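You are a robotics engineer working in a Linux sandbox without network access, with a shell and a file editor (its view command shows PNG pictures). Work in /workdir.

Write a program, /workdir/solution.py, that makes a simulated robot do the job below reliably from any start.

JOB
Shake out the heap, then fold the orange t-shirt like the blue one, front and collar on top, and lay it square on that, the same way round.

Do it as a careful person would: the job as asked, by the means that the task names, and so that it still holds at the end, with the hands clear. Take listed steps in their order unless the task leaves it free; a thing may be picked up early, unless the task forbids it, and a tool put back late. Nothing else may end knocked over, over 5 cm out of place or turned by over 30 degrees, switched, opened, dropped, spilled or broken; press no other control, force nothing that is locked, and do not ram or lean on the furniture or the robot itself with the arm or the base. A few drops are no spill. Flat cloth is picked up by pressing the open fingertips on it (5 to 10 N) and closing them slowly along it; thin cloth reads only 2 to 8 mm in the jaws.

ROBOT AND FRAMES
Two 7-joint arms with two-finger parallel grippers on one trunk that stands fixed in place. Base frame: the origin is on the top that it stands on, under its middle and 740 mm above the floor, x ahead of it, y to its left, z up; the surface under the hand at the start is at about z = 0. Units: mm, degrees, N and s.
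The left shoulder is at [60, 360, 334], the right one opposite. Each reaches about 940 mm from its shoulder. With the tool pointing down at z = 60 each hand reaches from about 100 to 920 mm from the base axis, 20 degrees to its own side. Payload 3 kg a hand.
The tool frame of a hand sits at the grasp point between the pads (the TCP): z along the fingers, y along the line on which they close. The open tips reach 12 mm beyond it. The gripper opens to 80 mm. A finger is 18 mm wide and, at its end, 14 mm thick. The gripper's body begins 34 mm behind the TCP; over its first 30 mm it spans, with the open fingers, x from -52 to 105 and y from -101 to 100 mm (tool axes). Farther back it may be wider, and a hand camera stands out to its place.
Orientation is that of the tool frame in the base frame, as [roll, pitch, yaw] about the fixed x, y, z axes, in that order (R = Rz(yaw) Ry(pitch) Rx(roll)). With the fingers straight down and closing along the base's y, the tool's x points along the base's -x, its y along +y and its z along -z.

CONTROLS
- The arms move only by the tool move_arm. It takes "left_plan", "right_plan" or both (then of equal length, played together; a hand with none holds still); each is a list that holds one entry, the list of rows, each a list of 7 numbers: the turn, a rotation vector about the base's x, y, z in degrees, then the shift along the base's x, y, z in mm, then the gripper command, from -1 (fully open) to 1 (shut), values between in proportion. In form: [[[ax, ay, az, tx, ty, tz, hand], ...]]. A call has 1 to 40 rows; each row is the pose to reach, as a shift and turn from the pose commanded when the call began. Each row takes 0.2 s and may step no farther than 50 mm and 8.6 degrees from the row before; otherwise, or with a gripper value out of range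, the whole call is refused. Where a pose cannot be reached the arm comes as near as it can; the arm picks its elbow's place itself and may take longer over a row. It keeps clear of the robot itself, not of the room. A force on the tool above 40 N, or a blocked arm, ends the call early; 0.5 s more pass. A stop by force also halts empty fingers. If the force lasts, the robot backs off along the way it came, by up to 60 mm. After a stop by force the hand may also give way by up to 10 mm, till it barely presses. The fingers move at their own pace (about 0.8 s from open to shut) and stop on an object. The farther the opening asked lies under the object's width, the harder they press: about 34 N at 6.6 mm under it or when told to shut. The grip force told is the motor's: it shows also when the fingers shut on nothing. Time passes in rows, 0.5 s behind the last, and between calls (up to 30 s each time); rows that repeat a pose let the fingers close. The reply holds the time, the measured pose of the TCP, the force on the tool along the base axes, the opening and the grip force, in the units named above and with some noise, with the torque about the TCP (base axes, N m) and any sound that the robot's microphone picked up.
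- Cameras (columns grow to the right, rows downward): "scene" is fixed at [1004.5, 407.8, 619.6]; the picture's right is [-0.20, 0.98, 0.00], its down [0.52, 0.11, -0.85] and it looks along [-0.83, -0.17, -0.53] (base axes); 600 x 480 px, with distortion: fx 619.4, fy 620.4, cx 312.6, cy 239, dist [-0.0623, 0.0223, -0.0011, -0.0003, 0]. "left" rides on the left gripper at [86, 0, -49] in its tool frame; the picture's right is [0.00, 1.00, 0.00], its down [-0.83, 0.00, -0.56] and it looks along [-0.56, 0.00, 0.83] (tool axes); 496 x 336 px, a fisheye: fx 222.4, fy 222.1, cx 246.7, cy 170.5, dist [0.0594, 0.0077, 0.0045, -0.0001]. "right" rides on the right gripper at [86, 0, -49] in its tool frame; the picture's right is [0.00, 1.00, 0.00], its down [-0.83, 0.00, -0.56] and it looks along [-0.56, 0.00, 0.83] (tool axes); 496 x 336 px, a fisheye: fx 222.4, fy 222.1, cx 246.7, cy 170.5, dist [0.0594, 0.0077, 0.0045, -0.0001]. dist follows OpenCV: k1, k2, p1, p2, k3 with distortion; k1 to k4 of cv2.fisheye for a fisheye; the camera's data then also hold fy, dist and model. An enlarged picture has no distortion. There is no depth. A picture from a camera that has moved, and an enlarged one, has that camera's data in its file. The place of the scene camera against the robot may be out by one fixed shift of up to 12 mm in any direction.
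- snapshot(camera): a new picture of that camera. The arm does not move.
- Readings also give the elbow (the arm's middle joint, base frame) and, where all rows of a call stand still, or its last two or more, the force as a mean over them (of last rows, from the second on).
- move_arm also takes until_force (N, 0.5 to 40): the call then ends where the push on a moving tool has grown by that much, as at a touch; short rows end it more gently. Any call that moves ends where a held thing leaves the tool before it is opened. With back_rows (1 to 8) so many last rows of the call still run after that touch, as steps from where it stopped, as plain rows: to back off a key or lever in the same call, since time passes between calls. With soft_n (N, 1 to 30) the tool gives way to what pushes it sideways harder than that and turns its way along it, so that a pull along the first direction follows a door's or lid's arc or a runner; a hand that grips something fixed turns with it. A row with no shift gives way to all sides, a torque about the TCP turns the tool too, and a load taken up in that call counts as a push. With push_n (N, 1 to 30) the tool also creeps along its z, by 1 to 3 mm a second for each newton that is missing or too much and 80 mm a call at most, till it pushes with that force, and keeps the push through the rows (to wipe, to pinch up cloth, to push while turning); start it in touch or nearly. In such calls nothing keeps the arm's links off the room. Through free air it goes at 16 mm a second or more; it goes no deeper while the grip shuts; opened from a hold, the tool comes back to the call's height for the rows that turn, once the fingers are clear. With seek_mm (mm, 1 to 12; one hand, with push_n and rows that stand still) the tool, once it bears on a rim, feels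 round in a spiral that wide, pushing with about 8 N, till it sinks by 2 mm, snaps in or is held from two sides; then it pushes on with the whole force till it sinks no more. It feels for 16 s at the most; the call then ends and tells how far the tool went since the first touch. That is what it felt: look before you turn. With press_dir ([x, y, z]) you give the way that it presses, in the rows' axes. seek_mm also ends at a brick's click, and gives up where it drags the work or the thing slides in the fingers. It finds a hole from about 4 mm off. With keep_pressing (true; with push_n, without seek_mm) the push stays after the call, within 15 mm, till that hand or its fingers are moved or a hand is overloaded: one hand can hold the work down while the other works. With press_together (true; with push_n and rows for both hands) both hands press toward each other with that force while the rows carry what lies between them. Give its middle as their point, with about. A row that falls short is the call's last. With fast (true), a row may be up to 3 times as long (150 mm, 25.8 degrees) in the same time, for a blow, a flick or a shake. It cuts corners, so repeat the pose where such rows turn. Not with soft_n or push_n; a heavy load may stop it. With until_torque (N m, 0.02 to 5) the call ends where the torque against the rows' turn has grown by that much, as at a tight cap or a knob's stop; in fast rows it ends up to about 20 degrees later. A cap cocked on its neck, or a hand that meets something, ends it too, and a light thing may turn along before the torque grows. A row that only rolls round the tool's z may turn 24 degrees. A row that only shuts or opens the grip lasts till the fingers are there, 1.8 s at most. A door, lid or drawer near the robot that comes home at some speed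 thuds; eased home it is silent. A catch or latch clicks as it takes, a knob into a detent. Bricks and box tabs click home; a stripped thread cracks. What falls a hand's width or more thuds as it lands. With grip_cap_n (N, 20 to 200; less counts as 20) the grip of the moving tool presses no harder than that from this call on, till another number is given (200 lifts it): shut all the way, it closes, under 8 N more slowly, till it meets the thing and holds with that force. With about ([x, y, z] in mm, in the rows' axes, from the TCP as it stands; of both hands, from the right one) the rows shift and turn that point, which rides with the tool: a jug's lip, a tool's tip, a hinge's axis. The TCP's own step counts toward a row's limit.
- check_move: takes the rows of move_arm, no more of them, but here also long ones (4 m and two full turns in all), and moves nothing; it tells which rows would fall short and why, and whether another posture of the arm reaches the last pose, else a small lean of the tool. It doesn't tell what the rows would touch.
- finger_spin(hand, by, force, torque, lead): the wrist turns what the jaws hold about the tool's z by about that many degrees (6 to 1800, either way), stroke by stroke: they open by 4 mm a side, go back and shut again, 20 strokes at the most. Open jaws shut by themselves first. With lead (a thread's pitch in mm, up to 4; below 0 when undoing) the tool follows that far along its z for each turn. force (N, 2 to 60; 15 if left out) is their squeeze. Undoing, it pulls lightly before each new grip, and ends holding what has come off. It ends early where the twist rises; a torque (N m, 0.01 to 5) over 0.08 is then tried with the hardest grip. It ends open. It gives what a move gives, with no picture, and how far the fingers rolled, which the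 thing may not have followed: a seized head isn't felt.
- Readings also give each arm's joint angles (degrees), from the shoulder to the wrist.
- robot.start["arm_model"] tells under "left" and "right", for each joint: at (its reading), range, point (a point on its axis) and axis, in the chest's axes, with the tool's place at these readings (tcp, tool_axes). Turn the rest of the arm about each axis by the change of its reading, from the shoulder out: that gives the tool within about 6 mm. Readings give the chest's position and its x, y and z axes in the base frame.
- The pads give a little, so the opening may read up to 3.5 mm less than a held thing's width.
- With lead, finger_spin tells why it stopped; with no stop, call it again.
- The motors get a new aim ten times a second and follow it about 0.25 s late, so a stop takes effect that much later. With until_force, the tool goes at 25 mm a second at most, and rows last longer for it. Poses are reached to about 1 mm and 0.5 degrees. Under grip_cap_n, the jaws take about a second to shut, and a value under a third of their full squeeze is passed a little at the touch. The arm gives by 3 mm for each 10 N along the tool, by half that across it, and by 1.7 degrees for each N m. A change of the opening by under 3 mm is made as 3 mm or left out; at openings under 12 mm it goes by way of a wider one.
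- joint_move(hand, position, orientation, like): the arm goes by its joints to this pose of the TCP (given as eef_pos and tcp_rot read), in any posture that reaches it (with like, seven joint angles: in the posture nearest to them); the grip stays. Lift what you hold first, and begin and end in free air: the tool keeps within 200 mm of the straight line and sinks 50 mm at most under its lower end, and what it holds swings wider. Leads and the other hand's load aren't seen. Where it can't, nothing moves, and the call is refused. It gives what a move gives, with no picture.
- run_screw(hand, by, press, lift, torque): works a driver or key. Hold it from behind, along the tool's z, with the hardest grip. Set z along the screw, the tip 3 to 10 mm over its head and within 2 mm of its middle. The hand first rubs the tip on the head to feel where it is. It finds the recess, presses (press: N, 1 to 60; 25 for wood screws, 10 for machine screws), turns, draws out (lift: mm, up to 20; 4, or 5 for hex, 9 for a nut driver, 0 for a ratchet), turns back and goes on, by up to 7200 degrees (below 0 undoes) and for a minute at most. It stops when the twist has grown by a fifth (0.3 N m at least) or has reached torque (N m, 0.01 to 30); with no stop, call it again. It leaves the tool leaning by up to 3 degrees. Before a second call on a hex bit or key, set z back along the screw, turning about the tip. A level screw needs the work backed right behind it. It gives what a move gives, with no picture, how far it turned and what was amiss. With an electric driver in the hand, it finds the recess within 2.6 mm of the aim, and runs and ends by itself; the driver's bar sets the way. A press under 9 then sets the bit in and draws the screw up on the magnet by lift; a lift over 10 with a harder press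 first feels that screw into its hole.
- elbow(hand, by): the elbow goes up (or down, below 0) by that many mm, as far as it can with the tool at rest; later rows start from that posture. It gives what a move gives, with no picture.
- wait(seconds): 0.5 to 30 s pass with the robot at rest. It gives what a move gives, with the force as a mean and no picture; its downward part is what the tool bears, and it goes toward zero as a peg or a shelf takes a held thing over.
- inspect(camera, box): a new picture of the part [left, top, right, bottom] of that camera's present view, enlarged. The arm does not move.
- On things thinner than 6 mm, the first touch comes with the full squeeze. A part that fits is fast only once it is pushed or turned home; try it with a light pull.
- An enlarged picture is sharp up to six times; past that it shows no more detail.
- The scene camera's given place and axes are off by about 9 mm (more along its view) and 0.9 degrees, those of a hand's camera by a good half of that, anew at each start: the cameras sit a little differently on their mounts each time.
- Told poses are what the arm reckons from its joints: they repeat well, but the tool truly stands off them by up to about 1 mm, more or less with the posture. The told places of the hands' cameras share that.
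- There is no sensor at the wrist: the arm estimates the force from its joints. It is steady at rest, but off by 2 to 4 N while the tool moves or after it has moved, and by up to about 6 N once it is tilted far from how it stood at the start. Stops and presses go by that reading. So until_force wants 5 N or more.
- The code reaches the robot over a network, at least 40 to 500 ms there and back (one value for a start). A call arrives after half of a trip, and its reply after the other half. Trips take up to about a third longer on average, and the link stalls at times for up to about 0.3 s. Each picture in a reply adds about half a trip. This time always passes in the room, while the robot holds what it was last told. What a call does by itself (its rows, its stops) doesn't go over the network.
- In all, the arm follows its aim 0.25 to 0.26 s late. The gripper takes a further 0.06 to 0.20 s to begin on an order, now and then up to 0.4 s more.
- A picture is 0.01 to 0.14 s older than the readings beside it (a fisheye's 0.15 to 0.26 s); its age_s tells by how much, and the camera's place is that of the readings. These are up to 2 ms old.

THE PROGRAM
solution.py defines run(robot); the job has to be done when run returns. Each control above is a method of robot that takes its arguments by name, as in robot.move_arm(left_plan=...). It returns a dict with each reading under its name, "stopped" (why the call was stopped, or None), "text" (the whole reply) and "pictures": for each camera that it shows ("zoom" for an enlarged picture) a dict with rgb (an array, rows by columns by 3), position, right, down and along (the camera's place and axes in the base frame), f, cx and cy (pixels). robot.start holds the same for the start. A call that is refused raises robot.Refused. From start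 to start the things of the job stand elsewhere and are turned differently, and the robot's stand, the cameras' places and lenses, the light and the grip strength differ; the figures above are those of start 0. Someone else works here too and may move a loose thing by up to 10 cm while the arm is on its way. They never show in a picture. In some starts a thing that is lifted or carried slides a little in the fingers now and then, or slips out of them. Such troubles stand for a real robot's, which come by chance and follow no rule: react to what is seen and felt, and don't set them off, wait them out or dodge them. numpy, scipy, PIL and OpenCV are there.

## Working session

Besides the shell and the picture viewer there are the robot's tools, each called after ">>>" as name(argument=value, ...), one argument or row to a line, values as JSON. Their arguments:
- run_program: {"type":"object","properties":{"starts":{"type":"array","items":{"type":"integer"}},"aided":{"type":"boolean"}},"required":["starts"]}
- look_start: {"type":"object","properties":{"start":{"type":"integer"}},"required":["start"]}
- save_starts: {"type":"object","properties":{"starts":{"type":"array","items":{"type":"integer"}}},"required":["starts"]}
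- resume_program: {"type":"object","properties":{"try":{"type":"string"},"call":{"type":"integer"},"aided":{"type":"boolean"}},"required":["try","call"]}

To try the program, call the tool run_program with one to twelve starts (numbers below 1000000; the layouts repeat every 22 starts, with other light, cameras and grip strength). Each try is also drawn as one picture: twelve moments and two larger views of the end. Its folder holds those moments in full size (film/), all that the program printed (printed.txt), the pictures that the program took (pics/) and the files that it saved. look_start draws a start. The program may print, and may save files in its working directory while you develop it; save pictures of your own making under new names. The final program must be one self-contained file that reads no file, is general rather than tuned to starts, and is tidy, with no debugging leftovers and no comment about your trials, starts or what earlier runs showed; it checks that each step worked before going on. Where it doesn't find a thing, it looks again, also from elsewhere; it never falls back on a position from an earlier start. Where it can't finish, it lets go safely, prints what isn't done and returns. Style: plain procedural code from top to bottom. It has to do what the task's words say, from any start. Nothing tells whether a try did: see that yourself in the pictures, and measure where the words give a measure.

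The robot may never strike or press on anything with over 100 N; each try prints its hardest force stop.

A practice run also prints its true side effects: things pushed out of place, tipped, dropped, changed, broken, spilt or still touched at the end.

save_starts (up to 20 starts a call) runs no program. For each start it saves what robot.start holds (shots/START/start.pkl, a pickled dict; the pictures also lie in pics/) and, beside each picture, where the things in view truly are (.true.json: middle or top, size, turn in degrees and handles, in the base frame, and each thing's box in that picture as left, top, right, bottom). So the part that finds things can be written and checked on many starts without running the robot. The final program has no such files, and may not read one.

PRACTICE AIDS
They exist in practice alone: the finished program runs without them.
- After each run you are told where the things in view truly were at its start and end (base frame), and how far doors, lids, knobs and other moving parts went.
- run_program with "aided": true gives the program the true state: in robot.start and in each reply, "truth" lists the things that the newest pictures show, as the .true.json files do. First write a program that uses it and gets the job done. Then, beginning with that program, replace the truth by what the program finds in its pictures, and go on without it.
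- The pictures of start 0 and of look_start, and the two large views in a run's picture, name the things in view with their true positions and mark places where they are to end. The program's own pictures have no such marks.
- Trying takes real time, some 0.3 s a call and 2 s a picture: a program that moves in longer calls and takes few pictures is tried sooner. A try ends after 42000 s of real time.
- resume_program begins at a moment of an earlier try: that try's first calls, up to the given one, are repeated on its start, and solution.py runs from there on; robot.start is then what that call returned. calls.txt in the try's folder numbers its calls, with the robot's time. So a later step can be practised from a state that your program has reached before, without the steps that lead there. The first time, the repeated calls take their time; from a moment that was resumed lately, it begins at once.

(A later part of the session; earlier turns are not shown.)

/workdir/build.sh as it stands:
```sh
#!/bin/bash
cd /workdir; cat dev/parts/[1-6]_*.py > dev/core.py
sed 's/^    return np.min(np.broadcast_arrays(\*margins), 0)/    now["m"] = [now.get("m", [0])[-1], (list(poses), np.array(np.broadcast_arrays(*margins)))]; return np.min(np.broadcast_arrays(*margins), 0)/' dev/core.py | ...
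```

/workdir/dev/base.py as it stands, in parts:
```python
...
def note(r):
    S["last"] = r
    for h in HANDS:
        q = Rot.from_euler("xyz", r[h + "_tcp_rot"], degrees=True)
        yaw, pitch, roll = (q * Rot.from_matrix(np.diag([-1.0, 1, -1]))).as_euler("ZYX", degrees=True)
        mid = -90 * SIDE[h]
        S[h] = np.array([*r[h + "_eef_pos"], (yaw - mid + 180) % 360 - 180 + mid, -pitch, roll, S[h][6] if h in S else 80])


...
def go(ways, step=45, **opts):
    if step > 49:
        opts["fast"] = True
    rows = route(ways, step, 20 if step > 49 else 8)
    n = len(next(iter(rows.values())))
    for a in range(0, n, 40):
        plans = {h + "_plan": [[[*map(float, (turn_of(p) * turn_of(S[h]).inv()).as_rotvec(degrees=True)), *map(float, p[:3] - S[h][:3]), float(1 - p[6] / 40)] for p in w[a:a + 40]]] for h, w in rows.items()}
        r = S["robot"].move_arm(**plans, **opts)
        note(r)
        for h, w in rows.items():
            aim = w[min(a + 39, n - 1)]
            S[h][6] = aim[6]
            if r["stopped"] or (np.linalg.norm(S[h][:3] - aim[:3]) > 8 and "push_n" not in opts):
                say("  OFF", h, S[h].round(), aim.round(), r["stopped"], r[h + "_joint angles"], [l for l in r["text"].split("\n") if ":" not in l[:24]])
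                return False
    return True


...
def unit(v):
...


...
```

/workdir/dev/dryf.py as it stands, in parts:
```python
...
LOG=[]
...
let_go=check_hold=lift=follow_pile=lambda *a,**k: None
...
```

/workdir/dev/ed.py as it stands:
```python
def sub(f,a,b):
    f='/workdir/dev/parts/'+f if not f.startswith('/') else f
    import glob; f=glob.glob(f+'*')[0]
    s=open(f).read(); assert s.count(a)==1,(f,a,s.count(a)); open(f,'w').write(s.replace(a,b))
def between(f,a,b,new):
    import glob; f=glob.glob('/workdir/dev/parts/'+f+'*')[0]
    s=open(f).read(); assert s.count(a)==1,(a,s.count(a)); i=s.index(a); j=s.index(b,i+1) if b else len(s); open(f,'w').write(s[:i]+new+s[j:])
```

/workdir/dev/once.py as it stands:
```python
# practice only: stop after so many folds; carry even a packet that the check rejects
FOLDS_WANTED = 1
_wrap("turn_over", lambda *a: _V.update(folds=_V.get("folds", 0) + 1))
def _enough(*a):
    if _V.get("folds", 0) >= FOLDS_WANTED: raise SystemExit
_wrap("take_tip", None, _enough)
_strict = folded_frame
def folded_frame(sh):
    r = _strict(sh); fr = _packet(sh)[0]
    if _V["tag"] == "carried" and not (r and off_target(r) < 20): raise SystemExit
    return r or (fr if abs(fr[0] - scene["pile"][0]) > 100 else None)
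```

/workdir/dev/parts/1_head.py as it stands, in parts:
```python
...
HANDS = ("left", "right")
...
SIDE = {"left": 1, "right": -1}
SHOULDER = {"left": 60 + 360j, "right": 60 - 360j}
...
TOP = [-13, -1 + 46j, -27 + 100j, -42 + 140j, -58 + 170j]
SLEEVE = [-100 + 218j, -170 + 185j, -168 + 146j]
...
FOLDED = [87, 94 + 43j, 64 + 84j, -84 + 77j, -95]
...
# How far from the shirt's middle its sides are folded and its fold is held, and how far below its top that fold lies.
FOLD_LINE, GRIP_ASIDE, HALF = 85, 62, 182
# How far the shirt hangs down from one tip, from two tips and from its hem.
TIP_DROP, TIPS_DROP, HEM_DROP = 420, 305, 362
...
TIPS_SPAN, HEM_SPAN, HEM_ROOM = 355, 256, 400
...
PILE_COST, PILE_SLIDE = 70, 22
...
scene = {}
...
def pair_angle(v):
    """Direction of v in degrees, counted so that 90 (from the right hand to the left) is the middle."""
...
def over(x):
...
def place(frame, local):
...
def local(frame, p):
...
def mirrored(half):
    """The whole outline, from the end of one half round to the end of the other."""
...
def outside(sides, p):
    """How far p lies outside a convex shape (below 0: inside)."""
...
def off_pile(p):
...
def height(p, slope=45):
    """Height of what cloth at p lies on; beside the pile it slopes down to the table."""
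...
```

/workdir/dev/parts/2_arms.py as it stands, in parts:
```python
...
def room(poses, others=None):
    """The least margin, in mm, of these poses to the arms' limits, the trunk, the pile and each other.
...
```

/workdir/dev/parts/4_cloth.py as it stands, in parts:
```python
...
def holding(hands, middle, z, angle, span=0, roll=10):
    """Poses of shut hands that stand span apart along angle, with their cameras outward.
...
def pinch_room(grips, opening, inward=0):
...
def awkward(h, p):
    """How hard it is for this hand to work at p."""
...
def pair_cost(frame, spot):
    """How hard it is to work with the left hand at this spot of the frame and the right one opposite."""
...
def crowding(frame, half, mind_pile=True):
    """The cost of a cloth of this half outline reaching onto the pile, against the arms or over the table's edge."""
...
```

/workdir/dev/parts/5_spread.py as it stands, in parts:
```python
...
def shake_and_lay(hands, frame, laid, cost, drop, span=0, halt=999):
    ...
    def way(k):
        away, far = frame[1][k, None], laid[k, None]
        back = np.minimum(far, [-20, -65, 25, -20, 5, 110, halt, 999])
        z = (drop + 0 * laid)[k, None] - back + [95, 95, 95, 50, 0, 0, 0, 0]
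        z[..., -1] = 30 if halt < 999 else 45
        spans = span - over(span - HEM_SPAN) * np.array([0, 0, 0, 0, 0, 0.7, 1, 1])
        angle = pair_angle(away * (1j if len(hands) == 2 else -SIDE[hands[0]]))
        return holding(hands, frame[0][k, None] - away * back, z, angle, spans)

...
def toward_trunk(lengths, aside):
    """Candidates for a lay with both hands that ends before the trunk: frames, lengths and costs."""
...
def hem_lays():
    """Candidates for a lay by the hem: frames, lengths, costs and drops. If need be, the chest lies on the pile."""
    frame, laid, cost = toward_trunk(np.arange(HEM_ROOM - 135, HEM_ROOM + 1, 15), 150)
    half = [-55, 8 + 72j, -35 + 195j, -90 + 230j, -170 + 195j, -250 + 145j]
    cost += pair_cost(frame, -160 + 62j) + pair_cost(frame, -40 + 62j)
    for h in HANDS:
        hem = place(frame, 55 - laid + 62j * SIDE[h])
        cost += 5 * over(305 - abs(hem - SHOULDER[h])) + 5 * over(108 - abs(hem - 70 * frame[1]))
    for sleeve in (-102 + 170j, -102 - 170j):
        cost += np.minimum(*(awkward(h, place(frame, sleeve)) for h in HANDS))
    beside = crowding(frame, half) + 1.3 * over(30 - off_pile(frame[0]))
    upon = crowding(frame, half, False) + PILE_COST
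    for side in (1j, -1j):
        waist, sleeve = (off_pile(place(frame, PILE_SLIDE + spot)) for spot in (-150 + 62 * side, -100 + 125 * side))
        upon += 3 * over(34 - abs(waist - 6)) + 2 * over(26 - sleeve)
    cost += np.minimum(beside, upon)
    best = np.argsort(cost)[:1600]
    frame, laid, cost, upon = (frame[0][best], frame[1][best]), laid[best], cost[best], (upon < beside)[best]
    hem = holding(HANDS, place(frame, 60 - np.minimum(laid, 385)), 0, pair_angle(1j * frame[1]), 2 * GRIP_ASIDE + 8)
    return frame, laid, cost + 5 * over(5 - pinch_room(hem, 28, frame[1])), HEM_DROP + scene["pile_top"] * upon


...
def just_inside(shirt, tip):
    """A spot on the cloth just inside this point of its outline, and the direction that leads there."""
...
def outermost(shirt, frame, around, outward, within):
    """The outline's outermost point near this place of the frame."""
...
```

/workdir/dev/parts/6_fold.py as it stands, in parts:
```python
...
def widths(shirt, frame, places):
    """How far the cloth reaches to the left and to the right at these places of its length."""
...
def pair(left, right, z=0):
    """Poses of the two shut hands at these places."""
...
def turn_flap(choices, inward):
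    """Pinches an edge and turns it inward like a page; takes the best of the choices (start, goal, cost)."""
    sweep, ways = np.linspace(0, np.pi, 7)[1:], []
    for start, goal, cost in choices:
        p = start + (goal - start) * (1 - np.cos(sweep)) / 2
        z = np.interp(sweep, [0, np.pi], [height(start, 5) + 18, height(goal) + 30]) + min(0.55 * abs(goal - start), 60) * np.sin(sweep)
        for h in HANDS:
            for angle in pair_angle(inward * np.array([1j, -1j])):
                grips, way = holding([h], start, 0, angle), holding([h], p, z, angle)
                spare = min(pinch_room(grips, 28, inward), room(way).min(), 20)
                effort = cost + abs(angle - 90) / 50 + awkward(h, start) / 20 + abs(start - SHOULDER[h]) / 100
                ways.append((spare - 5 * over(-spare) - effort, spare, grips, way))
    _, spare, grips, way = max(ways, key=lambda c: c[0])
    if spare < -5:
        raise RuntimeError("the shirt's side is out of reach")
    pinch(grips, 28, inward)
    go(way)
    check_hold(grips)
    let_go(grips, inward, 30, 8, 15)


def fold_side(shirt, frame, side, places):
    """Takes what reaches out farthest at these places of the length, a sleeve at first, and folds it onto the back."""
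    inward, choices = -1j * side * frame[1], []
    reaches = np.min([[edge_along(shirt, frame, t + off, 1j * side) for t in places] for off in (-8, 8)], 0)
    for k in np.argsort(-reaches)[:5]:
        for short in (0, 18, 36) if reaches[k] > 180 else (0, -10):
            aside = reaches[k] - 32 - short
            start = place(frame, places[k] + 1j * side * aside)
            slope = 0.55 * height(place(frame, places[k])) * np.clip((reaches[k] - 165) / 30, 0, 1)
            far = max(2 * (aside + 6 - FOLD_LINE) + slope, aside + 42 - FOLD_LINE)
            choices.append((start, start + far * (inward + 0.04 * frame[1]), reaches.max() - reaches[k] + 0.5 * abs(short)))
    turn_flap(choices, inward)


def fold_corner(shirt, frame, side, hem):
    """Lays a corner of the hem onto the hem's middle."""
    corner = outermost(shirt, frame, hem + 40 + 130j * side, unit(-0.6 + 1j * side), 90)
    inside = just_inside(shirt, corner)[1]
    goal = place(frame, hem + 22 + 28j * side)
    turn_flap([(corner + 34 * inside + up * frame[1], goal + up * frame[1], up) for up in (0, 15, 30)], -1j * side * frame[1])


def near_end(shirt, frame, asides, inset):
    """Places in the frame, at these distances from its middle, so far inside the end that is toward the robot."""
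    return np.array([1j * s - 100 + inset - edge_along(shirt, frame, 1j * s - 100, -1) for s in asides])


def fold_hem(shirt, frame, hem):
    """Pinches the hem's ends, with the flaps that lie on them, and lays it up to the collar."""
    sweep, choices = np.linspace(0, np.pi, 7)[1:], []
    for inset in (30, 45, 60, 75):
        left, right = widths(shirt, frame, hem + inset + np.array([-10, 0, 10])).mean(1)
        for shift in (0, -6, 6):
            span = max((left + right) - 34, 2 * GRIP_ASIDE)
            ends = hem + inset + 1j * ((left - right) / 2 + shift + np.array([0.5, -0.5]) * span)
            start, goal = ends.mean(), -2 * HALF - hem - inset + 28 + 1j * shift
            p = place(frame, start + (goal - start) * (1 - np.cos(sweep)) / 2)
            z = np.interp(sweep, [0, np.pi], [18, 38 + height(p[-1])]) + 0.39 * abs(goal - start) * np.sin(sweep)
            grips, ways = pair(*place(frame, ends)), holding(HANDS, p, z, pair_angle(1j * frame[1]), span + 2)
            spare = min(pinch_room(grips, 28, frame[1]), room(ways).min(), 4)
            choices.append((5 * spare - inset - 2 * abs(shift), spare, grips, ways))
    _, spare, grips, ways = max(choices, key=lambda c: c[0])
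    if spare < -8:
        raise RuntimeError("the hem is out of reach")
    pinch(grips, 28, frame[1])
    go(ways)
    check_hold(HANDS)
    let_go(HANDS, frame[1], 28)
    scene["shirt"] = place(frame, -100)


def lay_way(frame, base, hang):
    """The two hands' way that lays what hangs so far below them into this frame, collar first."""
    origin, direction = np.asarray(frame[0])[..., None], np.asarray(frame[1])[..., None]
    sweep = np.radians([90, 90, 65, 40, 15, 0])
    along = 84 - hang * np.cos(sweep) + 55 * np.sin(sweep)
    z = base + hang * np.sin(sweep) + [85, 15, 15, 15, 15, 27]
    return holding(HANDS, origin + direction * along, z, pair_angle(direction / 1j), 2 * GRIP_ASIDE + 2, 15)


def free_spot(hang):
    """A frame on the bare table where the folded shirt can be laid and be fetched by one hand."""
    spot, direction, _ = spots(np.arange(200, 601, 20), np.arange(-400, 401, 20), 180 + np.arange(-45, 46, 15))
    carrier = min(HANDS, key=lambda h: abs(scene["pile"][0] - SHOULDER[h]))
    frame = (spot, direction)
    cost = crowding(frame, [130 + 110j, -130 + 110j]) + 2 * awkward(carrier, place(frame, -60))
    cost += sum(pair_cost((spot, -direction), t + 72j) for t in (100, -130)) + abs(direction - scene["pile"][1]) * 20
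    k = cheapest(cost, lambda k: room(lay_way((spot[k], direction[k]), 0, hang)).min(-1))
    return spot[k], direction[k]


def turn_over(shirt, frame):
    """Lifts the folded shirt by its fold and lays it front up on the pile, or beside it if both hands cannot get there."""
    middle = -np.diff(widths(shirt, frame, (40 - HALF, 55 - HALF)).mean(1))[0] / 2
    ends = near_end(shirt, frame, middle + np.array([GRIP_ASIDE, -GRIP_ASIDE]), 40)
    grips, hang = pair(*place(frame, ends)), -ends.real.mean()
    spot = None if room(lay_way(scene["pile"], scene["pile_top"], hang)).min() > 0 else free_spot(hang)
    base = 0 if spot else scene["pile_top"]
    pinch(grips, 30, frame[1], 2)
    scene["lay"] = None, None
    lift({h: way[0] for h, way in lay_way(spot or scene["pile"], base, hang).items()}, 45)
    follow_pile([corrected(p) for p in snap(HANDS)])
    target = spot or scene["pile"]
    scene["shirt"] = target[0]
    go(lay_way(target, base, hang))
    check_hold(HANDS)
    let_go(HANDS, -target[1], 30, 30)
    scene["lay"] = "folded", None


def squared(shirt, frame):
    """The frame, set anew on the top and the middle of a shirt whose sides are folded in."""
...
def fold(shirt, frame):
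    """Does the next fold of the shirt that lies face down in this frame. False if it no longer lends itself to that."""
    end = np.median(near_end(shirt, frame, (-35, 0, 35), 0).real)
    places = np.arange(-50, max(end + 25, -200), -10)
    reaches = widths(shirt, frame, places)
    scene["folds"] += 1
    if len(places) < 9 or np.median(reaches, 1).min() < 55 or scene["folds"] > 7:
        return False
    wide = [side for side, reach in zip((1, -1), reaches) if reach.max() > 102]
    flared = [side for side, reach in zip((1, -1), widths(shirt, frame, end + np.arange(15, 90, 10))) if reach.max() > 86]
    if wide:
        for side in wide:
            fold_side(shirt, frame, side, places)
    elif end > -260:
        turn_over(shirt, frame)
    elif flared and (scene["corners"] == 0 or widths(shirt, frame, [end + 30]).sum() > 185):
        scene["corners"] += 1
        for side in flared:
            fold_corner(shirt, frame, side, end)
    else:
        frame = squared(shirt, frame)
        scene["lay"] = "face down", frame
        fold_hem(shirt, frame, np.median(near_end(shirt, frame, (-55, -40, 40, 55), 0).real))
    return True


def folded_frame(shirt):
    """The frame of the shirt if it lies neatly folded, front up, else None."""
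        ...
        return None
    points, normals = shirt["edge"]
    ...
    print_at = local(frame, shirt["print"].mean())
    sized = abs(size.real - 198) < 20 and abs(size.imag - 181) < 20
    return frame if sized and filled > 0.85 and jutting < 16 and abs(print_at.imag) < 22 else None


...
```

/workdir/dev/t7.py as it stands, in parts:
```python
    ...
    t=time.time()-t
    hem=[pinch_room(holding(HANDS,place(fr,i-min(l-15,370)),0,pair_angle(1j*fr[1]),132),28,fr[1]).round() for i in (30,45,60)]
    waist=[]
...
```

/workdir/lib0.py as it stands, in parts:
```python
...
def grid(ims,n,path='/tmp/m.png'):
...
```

```bash
cd /workdir && cat > /tmp/e.py <<'EOF'
exec(open('/workdir/dev/ed.py').read())
sub('1_','FOLD_LINE, GRIP_ASIDE, HALF = 85, 62, 182','FOLD_LINE, GRIP_ASIDE, HALF = 76, 62, 175\nCHEST = np.arange(-50, -151, -10)')
sub('5_','''    for h in HANDS:
        hem = place(frame, 55 - laid + 62j * SIDE[h])
        cost += 5 * over(305 - abs(hem - SHOULDER[h])) + 5 * over(108 - abs(hem - 70 * frame[1]))
''','''    cost += 2 * over(325 - laid)
    for h in HANDS:
        hem = place(frame, np.maximum(25 - laid, -325) + 62j * SIDE[h])
        cost += 3 * over(300 - abs(hem - SHOULDER[h])) + 3 * over(108 - abs(hem - 70 * frame[1]))
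''')
sub('5_','place(frame, 60 - np.minimum(laid, 385))','place(frame, np.maximum(25 - laid, -325))')
sub('6_','''    """Pinches an edge and turns it inward like a page; takes the best of the choices (start, goal, cost)."""''',
'''    """Pinches an edge and turns it inward like a page, by the best of the choices (start, goal, cost). False if none has room."""''')
sub('6_','''        raise RuntimeError("the shirt's side is out of reach")
''','''        return False
''')
between('6_','''    let_go(grips, inward, 30, 8, 15)
''','def near_end','''    let_go(grips, inward, 30, 8, 15)
    return True


def fold_side(shirt, frame, side):
    """Folds a sleeve across the back, or draws one that lies there farther in.

    A sleeve that looks short has a pleat in it, and one beside the pile has to climb it: both go the farther.
    """
    inward, choices = -1j * side * frame[1], []
    reaches = np.min([widths(shirt, frame, CHEST + off)[int(side < 0)] for off in (-8, 8)], 0)
    for along, reach in zip(CHEST, reaches):
        for short in (0, 18, 36) if reach > 180 else (0, -10) if reaches.max() > 135 else (18, 30, 0):
            aside = reach - 32 - short
            if reaches.max() > 135:
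                far = 2 * (aside + 2 - FOLD_LINE) + 0.35 * over(217 - reach) + 0.25 * height(place(frame, along))
                cost = 0.5 * abs(short) + over(abs(along + 90) - 15)
            else:
                far, cost = 2 * (reach + 4 - FOLD_LINE), 0.2 * abs(short - 18)
            start = place(frame, along + 1j * side * aside)
            if reach > 0.85 * reaches.max():
                choices.append((start, start + far * (inward + 0.04 * frame[1]), cost + reaches.max() - reach))
    return turn_flap(choices, inward)


def fold_corner(shirt, frame, side, hem):
    """Lays a corner of the hem toward the hem's middle."""
    corner = outermost(shirt, frame, hem + 40 + 130j * side, unit(-0.6 + 1j * side), 90)
    inside = just_inside(shirt, corner)[1]
    goal = place(frame, hem + 22 + 1j * (10 * side + local(frame, corner).imag / 4))
    return turn_flap([(corner + 34 * inside + up * frame[1], goal + up * frame[1], up) for up in (0, 15, 30)], -1j * side * frame[1])


''')
sub('6_','for inset in (30, 45, 60, 75):','for inset in range(30, 106, 15):')
sub('6_','-2 * HALF - hem - inset + 28 + 1j * shift','-2 * HALF - hem - inset - 14 + 1j * shift')
between('6_','def lay_way','    return holding','''def lay_way(frame, base, size):
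    """The two hands' way that lays the folded shirt of this length into this frame, collar first."""
    origin, direction = np.asarray(frame[0])[..., None], np.asarray(frame[1])[..., None]
    along = size / 2 + 5 - (size - 15) * np.array([0, 0, 0.32, 0.64, 0.9, 1])
    z = base + size * np.array([1, 0.71, 0.65, 0.48, 0.24, 0]) + [55, 0, 0, 0, 0, 27]
''')
sub('6_','def free_spot(hang)','def free_spot(size)')
sub('6_','(spot[k], direction[k]), 0, hang)','(spot[k], direction[k]), 0, size)')
between('6_','    middle = -np.diff(widths','    base = 0 if','''    middle = -np.diff(widths(shirt, frame, (55 - HALF, 70 - HALF)).mean(1))[0] / 2
    ends = near_end(shirt, frame, middle + np.array([1, -1]) * (GRIP_ASIDE - 8), 0) + [8j, -8j]
    choices = [(inset, pair(*place(frame, ends + inset))) for inset in (40, 33, 50, 60, 70)]
    inset, grips = max(choices, key=lambda c: min(pinch_room(c[1], 30, frame[1]), 0))
    size = inset - 10 - ends.real.mean()
    spot = None if room(lay_way(scene["pile"], scene["pile_top"], size)).min() > -3 else free_spot(size)
''')
sub('6_','''scene["pile"], base, hang).items()''','''scene["pile"], base, size).items()''')
sub('6_','lay_way(target, base, hang)','lay_way(target, base, size)')
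between('6_','''    places = np.arange(-50, max''','def folded_frame','''    reaches = widths(shirt, frame, CHEST)
    scene["folds"] += 1
    if end > -140 or np.median(reaches, 1).min() < 45 or scene["folds"] > 8:
        return False
    wide = [side for side, reach in zip((1, -1), reaches) if (reach + np.clip(reaches.sum(0) - 155, 0, 14)).max() > 110]
    if end < -250 and scene["folds"] <= 3 and any([fold_side(shirt, frame, side) for side in wide]):
        return True
    if reaches.sum(0).max() > 205:
        return False
    if end > -250:
        turn_over(shirt, frame)
        return True
    hem = widths(shirt, frame, end + np.arange(15, 90, 10)).max(1)
    flared = [side for side, reach in zip((1, -1), hem) if reach > 84 + 12 * scene["corners"]]
    if scene["corners"] < 2 and any([fold_corner(shirt, frame, side, end) for side in flared]):
        scene["corners"] += 1
    else:
        frame = squared(shirt, frame)
        scene["lay"] = "face down", frame
        fold_hem(shirt, frame, np.median(near_end(shirt, frame, (-50, -35, 35, 50), 0).real))
    return True


''')
sub('6_','abs(size.real - 198) < 20 and abs(size.imag - 181) < 20','abs(size.real - 199) < 22 and abs(size.imag - 180) < 22')
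EOF
python3 /tmp/e.py && ./build.sh dev/once.py && python3 dev/t7.py 70 && python3 dev/dryf.py 059 hem,sleeve,half,corner 2>&1 | cut -c1-170
```

```text
1353 dev/core.py
0 pile (534-1j) -134 neck (636-65j) -30 laid 400 end (290+135j) cost 92 ON off [ 38. -37. -28.  34.  34.] hem 7.0 7.0 9.0 waist 21 21 21 flip 24.0 0.6s
1 pile (186-559j) 148 neck (528-328j) -45 laid 400 end (245-45j) cost 227  off [304. 387. 265. 441. 195.] hem 6.0 6.0 6.0 waist 5 2 -2 flip -94.0 0.5s
2 pile (313-495j) 133 neck (676-46j) 15 laid 400 end (290-150j) cost 14  off [487. 398. 345. 471. 363.] hem 27.0 27.0 26.0 waist 23 20 18 flip -60.0 0.5s
3 pile (393+16j) -119 neck (455+132j) 30 laid 295 end (200-15j) cost 354 ON off [ 37.  43. -67.  75. -16.] hem 16.0 -167.0 -296.0 waist 27 27 27 flip 5.0 0.5s
4 pile (626+109j) -140 neck (510-15j) 0 laid 400 end (110-15j) cost 67  off [ 75. 146. 213.  92. 215.] hem 0.0 10.0 12.0 waist 28 31 32 flip 30.0 0.6s
5 pile (513-10j) -142 neck (510-15j) 0 laid 400 end (110-15j) cost 137 ON off [-79.  41.  50.  64.  50.] hem 0.0 10.0 12.0 waist 28 31 32 flip 36.0 0.5s
6 pile (512-5j) -124 neck (621-65j) -30 laid 400 end (275+135j) cost 87 ON off [ 44. -29. -35.  41.  27.] hem 10.0 10.0 9.0 waist 22 23 23 flip 11.0 0.5s
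7 pile (431+0j) -137 neck (546-80j) -30 laid 400 end (200+120j) cost 118 ON off [ 58. -43. -27.  34.  48.] hem -33.0 7.0 10.0 waist 22 24 25 flip 36.0 0.5s
8 pile (543+169j) -129 neck (505+185j) 30 laid 370 end (185+0j) cost 156 ON off [-42.  71.  59. 101.  35.] hem 10.0 12.0 18.0 waist 27 26 23 flip 36.0 0.5s
9 pile (420+41j) -153 neck (524+225j) 38 laid 370 end (230+0j) cost 179 ON off [ 97.  75. -29. 148.  29.] hem 12.0 -123.0 -293.0 waist 18 17 17 flip 63.0 0.5s
10 pile (581+296j) -96 neck (675-45j) 0 laid 400 end (275-45j) cost 4  off [240. 187. 311. 120. 369.] hem 27.0 27.0 28.0 waist 21 18 15 flip -109.0 0.5s
11 pile (602+98j) -129 neck (600+108j) 23 laid 400 end (230-45j) cost 88 ON off [-72.  39.  42.  74.  35.] hem 16.0 16.0 21.0 waist 31 30 30 flip 24.0 0.6s
12 pile (415+56j) -127 neck (518+207j) 30 laid 385 end (185+15j) cost 223 ON off [ 88.  39. -53.  86.  -2.] hem -3.0 3.0 9.0 waist 27 26 21 flip 18.0 0.5s
14 pile (488-22j) -135 neck (600-78j) -23 laid 400 end (230+75j) cost 91 ON off [ 39. -43. -27.  30.  40.] hem 21.0 20.0 20.0 waist 39 39 36 flip 25.0 0.5s
15 pile (463+74j) -138 neck (560+26j) -23 laid 325 end (260+150j) cost 197 ON off [ 22. -37. -23.  27.  34.] hem 14.0 21.0 20.0 waist -296 -293 26 flip 47.0 0.5s
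17 pile (365-537j) 136 neck (600-138j) -23 laid 400 end (230+15j) cost 16  off [364. 372. 267. 446. 218.] hem 19.0 25.0 27.0 waist 24 23 23 flip -147.0 0.6s
19 pile (525-6j) -131 neck (525-15j) 0 laid 400 end (125-15j) cost 129 ON off [-75.  48.  43.  56.  58.] hem 10.0 12.0 14.0 waist 31 32 34 flip 19.0 0.5s
059 1166 6 hem l[639, 112, 22, -30] room 27 | l[479, -148, 22, -30] room 27 | True 0.2s
059 1166 7 sleeve l[539, 59, 63, -30] room 27 | True 0.3s
059 1166 8 sleeve l[420, 176, 22, -30] room 27 | l[317, 60, 22, -30] room 27 | True 0.1s
059 1166 9 corner l[404, 149, 22, -120] r[343, 42, 22, 60] room 3 | True 0.1s
059 1166 10 half l[574, 65, 63, -119] r[514, -44, 63, 61] room 20 | True 0.0s
059 1167 6 hem l[367, 108, 22, -150] room 27 | l[511, -145, 22, -150] room 27 | True 0.3s
059 1167 7 sleeve r[225, -36, 22, 30] room 27 | r[315, -229, 22, 30] room 27 | True 0.1s
059 1167 8 corner l[253, -64, 22, -60] r[315, -172, 22, 120] room 2 | True 0.1s
059 1167 9 half l[371, -5, 22, -61] r[432, -113, 22, 119] room 18 | True 0.1s
059 1168 6 hem l[598, 63, 22, -25] room 27 | l[459, -239, 22, -25] room 27 | True 0.4s
059 1168 7 sleeve l[331, 72, 22, -25] room 27 | l[252, -60, 22, -25] room 27 | True 0.1s
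059 1168 8 corner l[314, 58, 22, -115] r[262, -55, 22, 65] room 10 | True 0.1s
059 1168 9 half l[533, -44, 22, -118] r[476, -154, 22, 62] room 23 | True 0.1s
059 1169 6 hem l[346, 168, 22, -180] room 27 | l[316, -124, 22, -180] room 27 | True 0.3s
059 1169 7 sleeve r[366, -56, 64, 0] room 27 | True 0.3s
059 1169 8 sleeve r[366, -56, 64, 0] room 27 | True 0.3s
059 1170 6 hem l[416, 194, 22, -173] room 27 | l[438, -134, 22, -173] room 27 | True 0.4s
059 1170 7 sleeve l[449, 98, 22, -173] room 27 | True 0.3s
059 1170 8 corner l[448, 103, 22, -173] room 27 | True 0.3s
059 1170 9 sleeve l[458, 100, 22, -173] room 27 | True 0.3s
059 1170 10 half l[372, 103, 22, -76] r[402, -18, 22, 104] room 29 | True 0.0s
059 1171 6 hem l[453, 134, 22, -4] room 27 | l[414, -165, 22, -4] room 27 | True 0.3s
059 1171 7 sleeve l[477, 37, 63, -4] room 27 | True 0.1s
059 1171 8 corner l[477, 37, 63, -4] room 27 | l[451, -57, 63, -4] room 27 | True 0.4s
059 1171 9 half l[399, 53, 22, -93] r[393, -71, 22, 87] room 35 | True 0.0s
059 1171 10 sleeve False 0.0s
059 1171 11 sleeve l[399, 57, 22, -94] r[390, -66, 22, 86] room 36 | True 0.0s
059 1171 13 sleeve l[396, 56, 22, -93] r[390, -68, 22, 87] room 35 | True 0.0s
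059 1173 5 hem l[535, 108, 22, -30] room 27 | l[388, -130, 22, -30] room 27 | True 0.3s
059 1173 6 sleeve l[447, 55, 63, -30] room 27 | True 0.1s
059 1173 7 sleeve l[340, 180, 22, -30] room 27 | l[223, 32, 22, -30] room 27 | True 0.1s
059 1173 8 corner r[408, -35, 63, 150] room 27 | True 0.3s
059 1173 9 half l[452, 52, 63, -118] r[394, -57, 63, 62] room 29 | True 0.0s
059 1174 6 hem l[374, 187, 22, -180] room 27 | l[375, -147, 22, -180] room 27 | True 0.4s
059 1174 7 sleeve l[153, 103, 22, -180] room 6 | l[132, -68, 22, 0] room 15 | True 0.1s
059 1174 8 corner l[165, 65, 22, -90] r[166, -59, 22, 90] room 2 | True 0.1s
059 1175 6 hem l[374, 266, 22, -147] room 27 | l[498, 37, 64, -147] room 27 | True 0.3s
059 1175 7 sleeve l[358, 163, 22, -147] room 27 | l[500, 126, 22, -147] room 27 | True 0.4s
059 1175 8 sleeve l[491, 140, 22, -147] room 27 | True 0.3s
059 1175 9 corner l[491, 140, 22, -147] room 27 | True 0.3s
059 1175 10 half l[355, 181, 22, -51] r[434, 84, 64, 129] room 16 | True 0.0s
059 1178 6 hem l[485, 160, 22, -15] room 27 | l[435, -110, 22, -15] room 27 | True 0.3s
059 1178 7 sleeve l[487, 168, 22, -15] room 27 | True 0.1s
059 1178 8 sleeve l[468, 94, 62, -15] room 27 | True 0.2s
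059 1178 9 corner l[468, 96, 62, -15] room 27 | True 0.2s
059 1178 10 half l[442, 127, 62, -106] r[407, 8, 62, 74] room 37 | True 0.0s
059 1180 6 hem l[588, 94, 22, -22] room 27 | l[453, -187, 22, -22] room 27 | True 0.4s
059 1180 7 sleeve l[496, 53, 64, -22] room 27 | True 0.3s
059 1180 15 hem l[561, 104, 22, -21] room 27 | l[460, -190, 22, -21] room 27 | True 0.3s
059 1180 20 hem l[561, 94, 22, -20] room 27 | l[453, -176, 22, -20] room 27 | True 0.3s
059 1180 21 sleeve l[560, 2, 64, -20] room 27 | True 0.3s
059 1180 22 corner r[566, -12, 64, 160] room 27 | True 0.3s
059 1180 23 half l[511, 46, 64, -110] r[468, -70, 64, 70] room 32 | True 0.0s
059 1183 6 hem l[535, 110, 22, -166] room 27 | l[625, -201, 22, -166] room 20 | True 0.4s
059 1183 7 sleeve r[339, -24, 22, 14] room 27 | r[336, -197, 22, 14] room 27 | True 0.1s
059 1183 8 corner r[339, -188, 22, 14] room 27 | True 0.0s
059 1183 9 half l[545, -19, 22, -74] r[579, -139, 22, 106] room 16 | True 0.1s
```

```bash
cd /workdir && cat >> dev/t7.py <<'EOF'
    im=np.full((300,330,3),255,'u1'); px=lambda p: np.stack([165-np.imag(p)/3.6-20,290-np.real(p)/3.6-40],-1).round().astype('i4')
    g=(250-np.arange(300)[:,None])*3.6+1j*(145-np.arange(330))*3.6; im[outside(scene['table'],g)<0]=(225,200,160)
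    cv2.fillPoly(im,[px(place(scene['pile'],mirrored(FOLDED)))],(80,120,220))
    for c,r in ((0j,55),(60+360j,95),(60-360j,95)): cv2.circle(im,tuple(map(int,px(c))),int(r/3.6),(90,90,90),-1)
    e=-372 if l>=325 else -l-15
    cv2.polylines(im,[px(place(fr,mirrored(TOP+SLEEVE+[e+143j,e])))],True,(220,70,0),1); cv2.polylines(im,[px(place(fr,mirrored([0,76j,-175+76j,-175])))],True,(0,0,0),1)
    IM=globals().setdefault('IM',[]); IM.append(cv2.putText(im,f'L{L} {l} c{cost[k]:.0f}',(3,14),0,.5,(0,0,0),1))
sys.path.insert(0,'/workdir'); from lib0 import grid; grid(IM,6)
EOF
python3 dev/t7.py 70 >/dev/null
```

```text
(no output)
```

View /tmp/m.png

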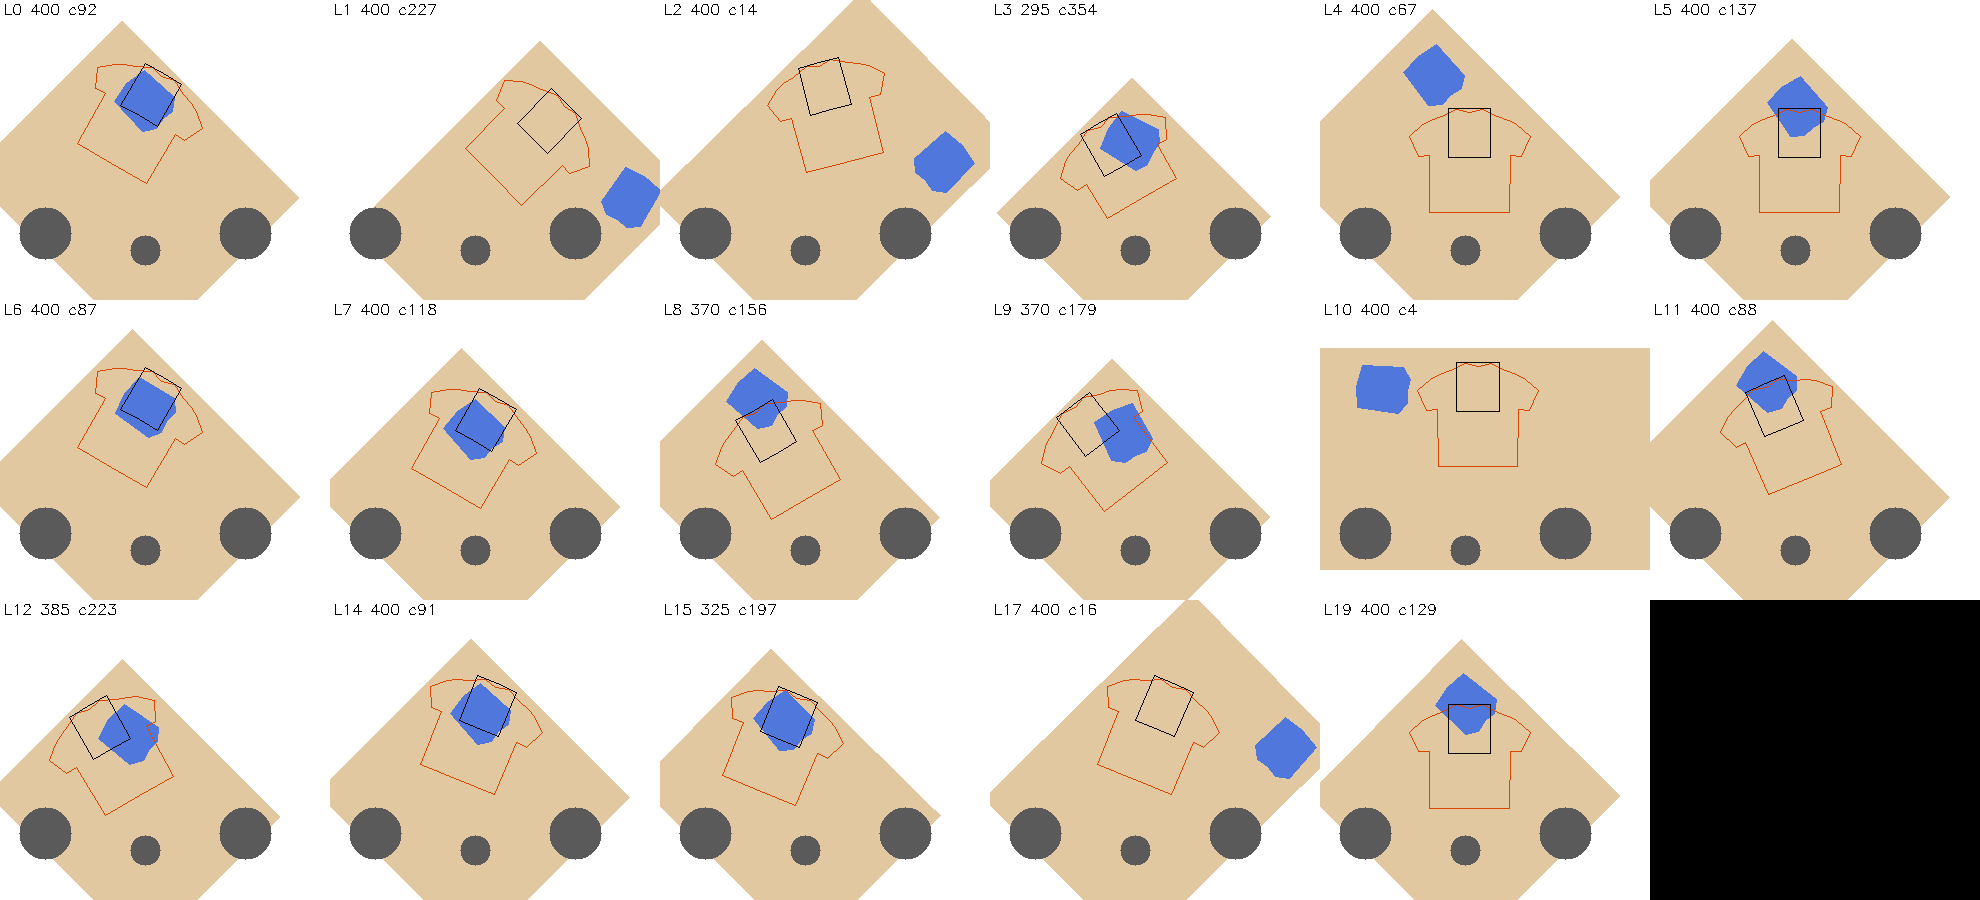

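```bash
cd /workdir && cat > /tmp/e.py <<'EOF'
exec(open('/workdir/dev/ed.py').read())
between('5_','def hem_lays','def lay_by_hem','''def hem_lays():
    """Candidates for a lay by the hem: frames, lengths, costs and drops. If need be, the chest lies on the pile.

    The cost tells how well the hands will then get at sleeves, hem and waist.
    """
    frame, laid, cost = toward_trunk(np.arange(HEM_ROOM - 135, HEM_ROOM + 1, 15), 180)
    half = [-55, 8 + 72j, -35 + 195j, -90 + 230j, -170 + 195j, -250 + 145j]
    hem = np.maximum(25 - laid, -295)
    cost += over(325 - laid) - 0.4 * (HEM_ROOM - laid) + pair_cost(frame, -160 + 62j) + pair_cost(frame, -40 + 62j)
    cost += sum(4 * over(300 - abs(place(frame, hem + 62j * SIDE[h]) - SHOULDER[h])) for h in HANDS)
    for sleeve in (-102 + 170j, -102 - 170j):
        cost += np.minimum(*(awkward(h, place(frame, sleeve)) for h in HANDS))
    beside = crowding(frame, half) + 1.3 * over(30 - off_pile(frame[0]))
    waist, sleeves = (off_pile(place(frame, PILE_SLIDE + np.c_[[spot, spot.conjugate()]])) for spot in (-150 + 62j, -100 + 125j))
    upon = crowding(frame, half, False) + PILE_COST * (1 + (waist.prod(0) < 0))
    upon += 3 * over(32 - abs(waist - 8)).sum(0) + 2 * over(26 - sleeves).sum(0)
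    cost += np.minimum(beside, upon)
    best = np.argsort(cost)[:1600]
    frame = frame[0][best], frame[1][best]
    grips = holding(HANDS, place(frame, hem[best]), 0, pair_angle(1j * frame[1]), 2 * GRIP_ASIDE)
    cost = cost[best] + 5 * over(5 - pinch_room(grips, 28, frame[1]))
    return frame, laid[best], cost, HEM_DROP + scene["pile_top"] * (upon < beside)[best]


''')
EOF
python3 /tmp/e.py && ./build.sh dev/once.py && sed -i 's/min(l-15,370)/(372 if l>=325 else l+15)/; s/for i in (30,45,60)/for i in (30,45,60,75,90)/; s/41,150)/41,205)/' dev/t7.py && python3 dev/t7.py 90
```

```text
1354 dev/core.py
0 pile (534-1j) -134 neck (636-65j) -30 laid 400 end (290+135j) cost 112 ON off [ 38. -37. -28.  34.  34.] hem 7.0 7.0 9.0 12.0 15.0 waist 21 21 21 flip 24.0 0.7s
1 pile (186-559j) 148 neck (502-25j) 30 laid 280 end (260-165j) cost 156  off [538. 448. 396. 520. 414.] hem 4.0 0.0 -1.0 4.0 4.0 waist -1 1 4 flip -91.0 0.6s
2 pile (313-495j) 133 neck (675-12j) 23 laid 400 end (305-165j) cost 13  off [508. 406. 367. 473. 395.] hem 10.0 9.0 9.0 12.0 15.0 waist 21 22 21 flip -91.0 0.6s
3 pile (393+16j) -119 neck (405+0j) 0 laid 265 end (140+0j) cost 305 ON off [-63.  42.  37.  33.  61.] hem -2.0 9.0 16.0 16.0 16.0 waist 8 8 8 flip 5.0 0.6s
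4 pile (626+109j) -140 neck (510-15j) 0 laid 400 end (110-15j) cost 67  off [ 75. 146. 213.  92. 215.] hem -3.0 10.0 12.0 14.0 16.0 waist 28 31 32 flip 22.0 0.7s
5 pile (513-10j) -142 neck (510-15j) 0 laid 400 end (110-15j) cost 157 ON off [-79.  41.  50.  64.  50.] hem -3.0 10.0 12.0 14.0 16.0 waist 28 31 32 flip 37.0 0.6s
6 pile (512-5j) -124 neck (630-48j) -23 laid 400 end (260+105j) cost 106 ON off [ 42. -27. -38.  44.  28.] hem 23.0 23.0 23.0 25.0 28.0 waist 36 33 30 flip 11.0 0.7s
7 pile (431+0j) -137 neck (563-72j) -30 laid 385 end (230+120j) cost 126 ON off [ 65. -25. -38.  53.  38.] hem -5.0 11.0 9.0 9.0 8.0 waist 25 27 28 flip 37.0 0.7s
8 pile (543+169j) -129 neck (440+72j) 15 laid 280 end (170+0j) cost 156  off [ 46. 151. 186. 101. 182.] hem -1.0 12.0 12.0 16.0 16.0 waist 15 21 26 flip 30.0 0.7s
9 pile (420+41j) -153 neck (528-35j) -30 laid 310 end (260+120j) cost 183 ON off [ 39. -47. -27.  31.  38.] hem -7.0 7.0 10.0 9.0 9.0 waist 16 21 25 flip 57.0 0.8s
10 pile (581+296j) -96 neck (675-45j) 0 laid 400 end (275-45j) cost 4  off [240. 187. 311. 120. 369.] hem 27.0 27.0 28.0 29.0 31.0 waist 21 18 15 flip -112.0 0.7s
11 pile (602+98j) -129 neck (492+31j) 7 laid 355 end (140-15j) cost 84  off [ 27. 141. 163. 103. 170.] hem -25.0 -12.0 2.0 16.0 16.0 waist 19 27 30 flip 24.0 0.7s
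12 pile (415+56j) -127 neck (528-35j) -30 laid 310 end (260+120j) cost 238 ON off [ 64. -52. -12.  22.  60.] hem -7.0 7.0 10.0 9.0 -254.0 waist 16 21 25 flip 20.0 0.8s
14 pile (488-22j) -135 neck (600-78j) -23 laid 400 end (230+75j) cost 109 ON off [ 39. -43. -27.  30.  40.] hem 21.0 20.0 20.0 20.0 23.0 waist 39 39 36 flip 25.0 0.7s
15 pile (463+74j) -138 neck (560+26j) -23 laid 325 end (260+150j) cost 174 ON off [ 22. -37. -23.  27.  34.] hem -54.0 -34.0 -4.0 6.0 11.0 waist -296 -293 26 flip 48.0 0.7s
17 pile (365-537j) 136 neck (660-12j) 23 laid 400 end (290-165j) cost 15  off [494. 397. 352. 470. 376.] hem 12.0 11.0 11.0 11.0 14.0 waist 22 23 23 flip -195.0 0.6s
19 pile (525-6j) -131 neck (525-15j) 0 laid 355 end (170-15j) cost 148 ON off [-75.  48.  43.  56.  58.] hem 10.0 12.0 14.0 16.0 16.0 waist 31 32 34 flip 19.0 0.6s
```

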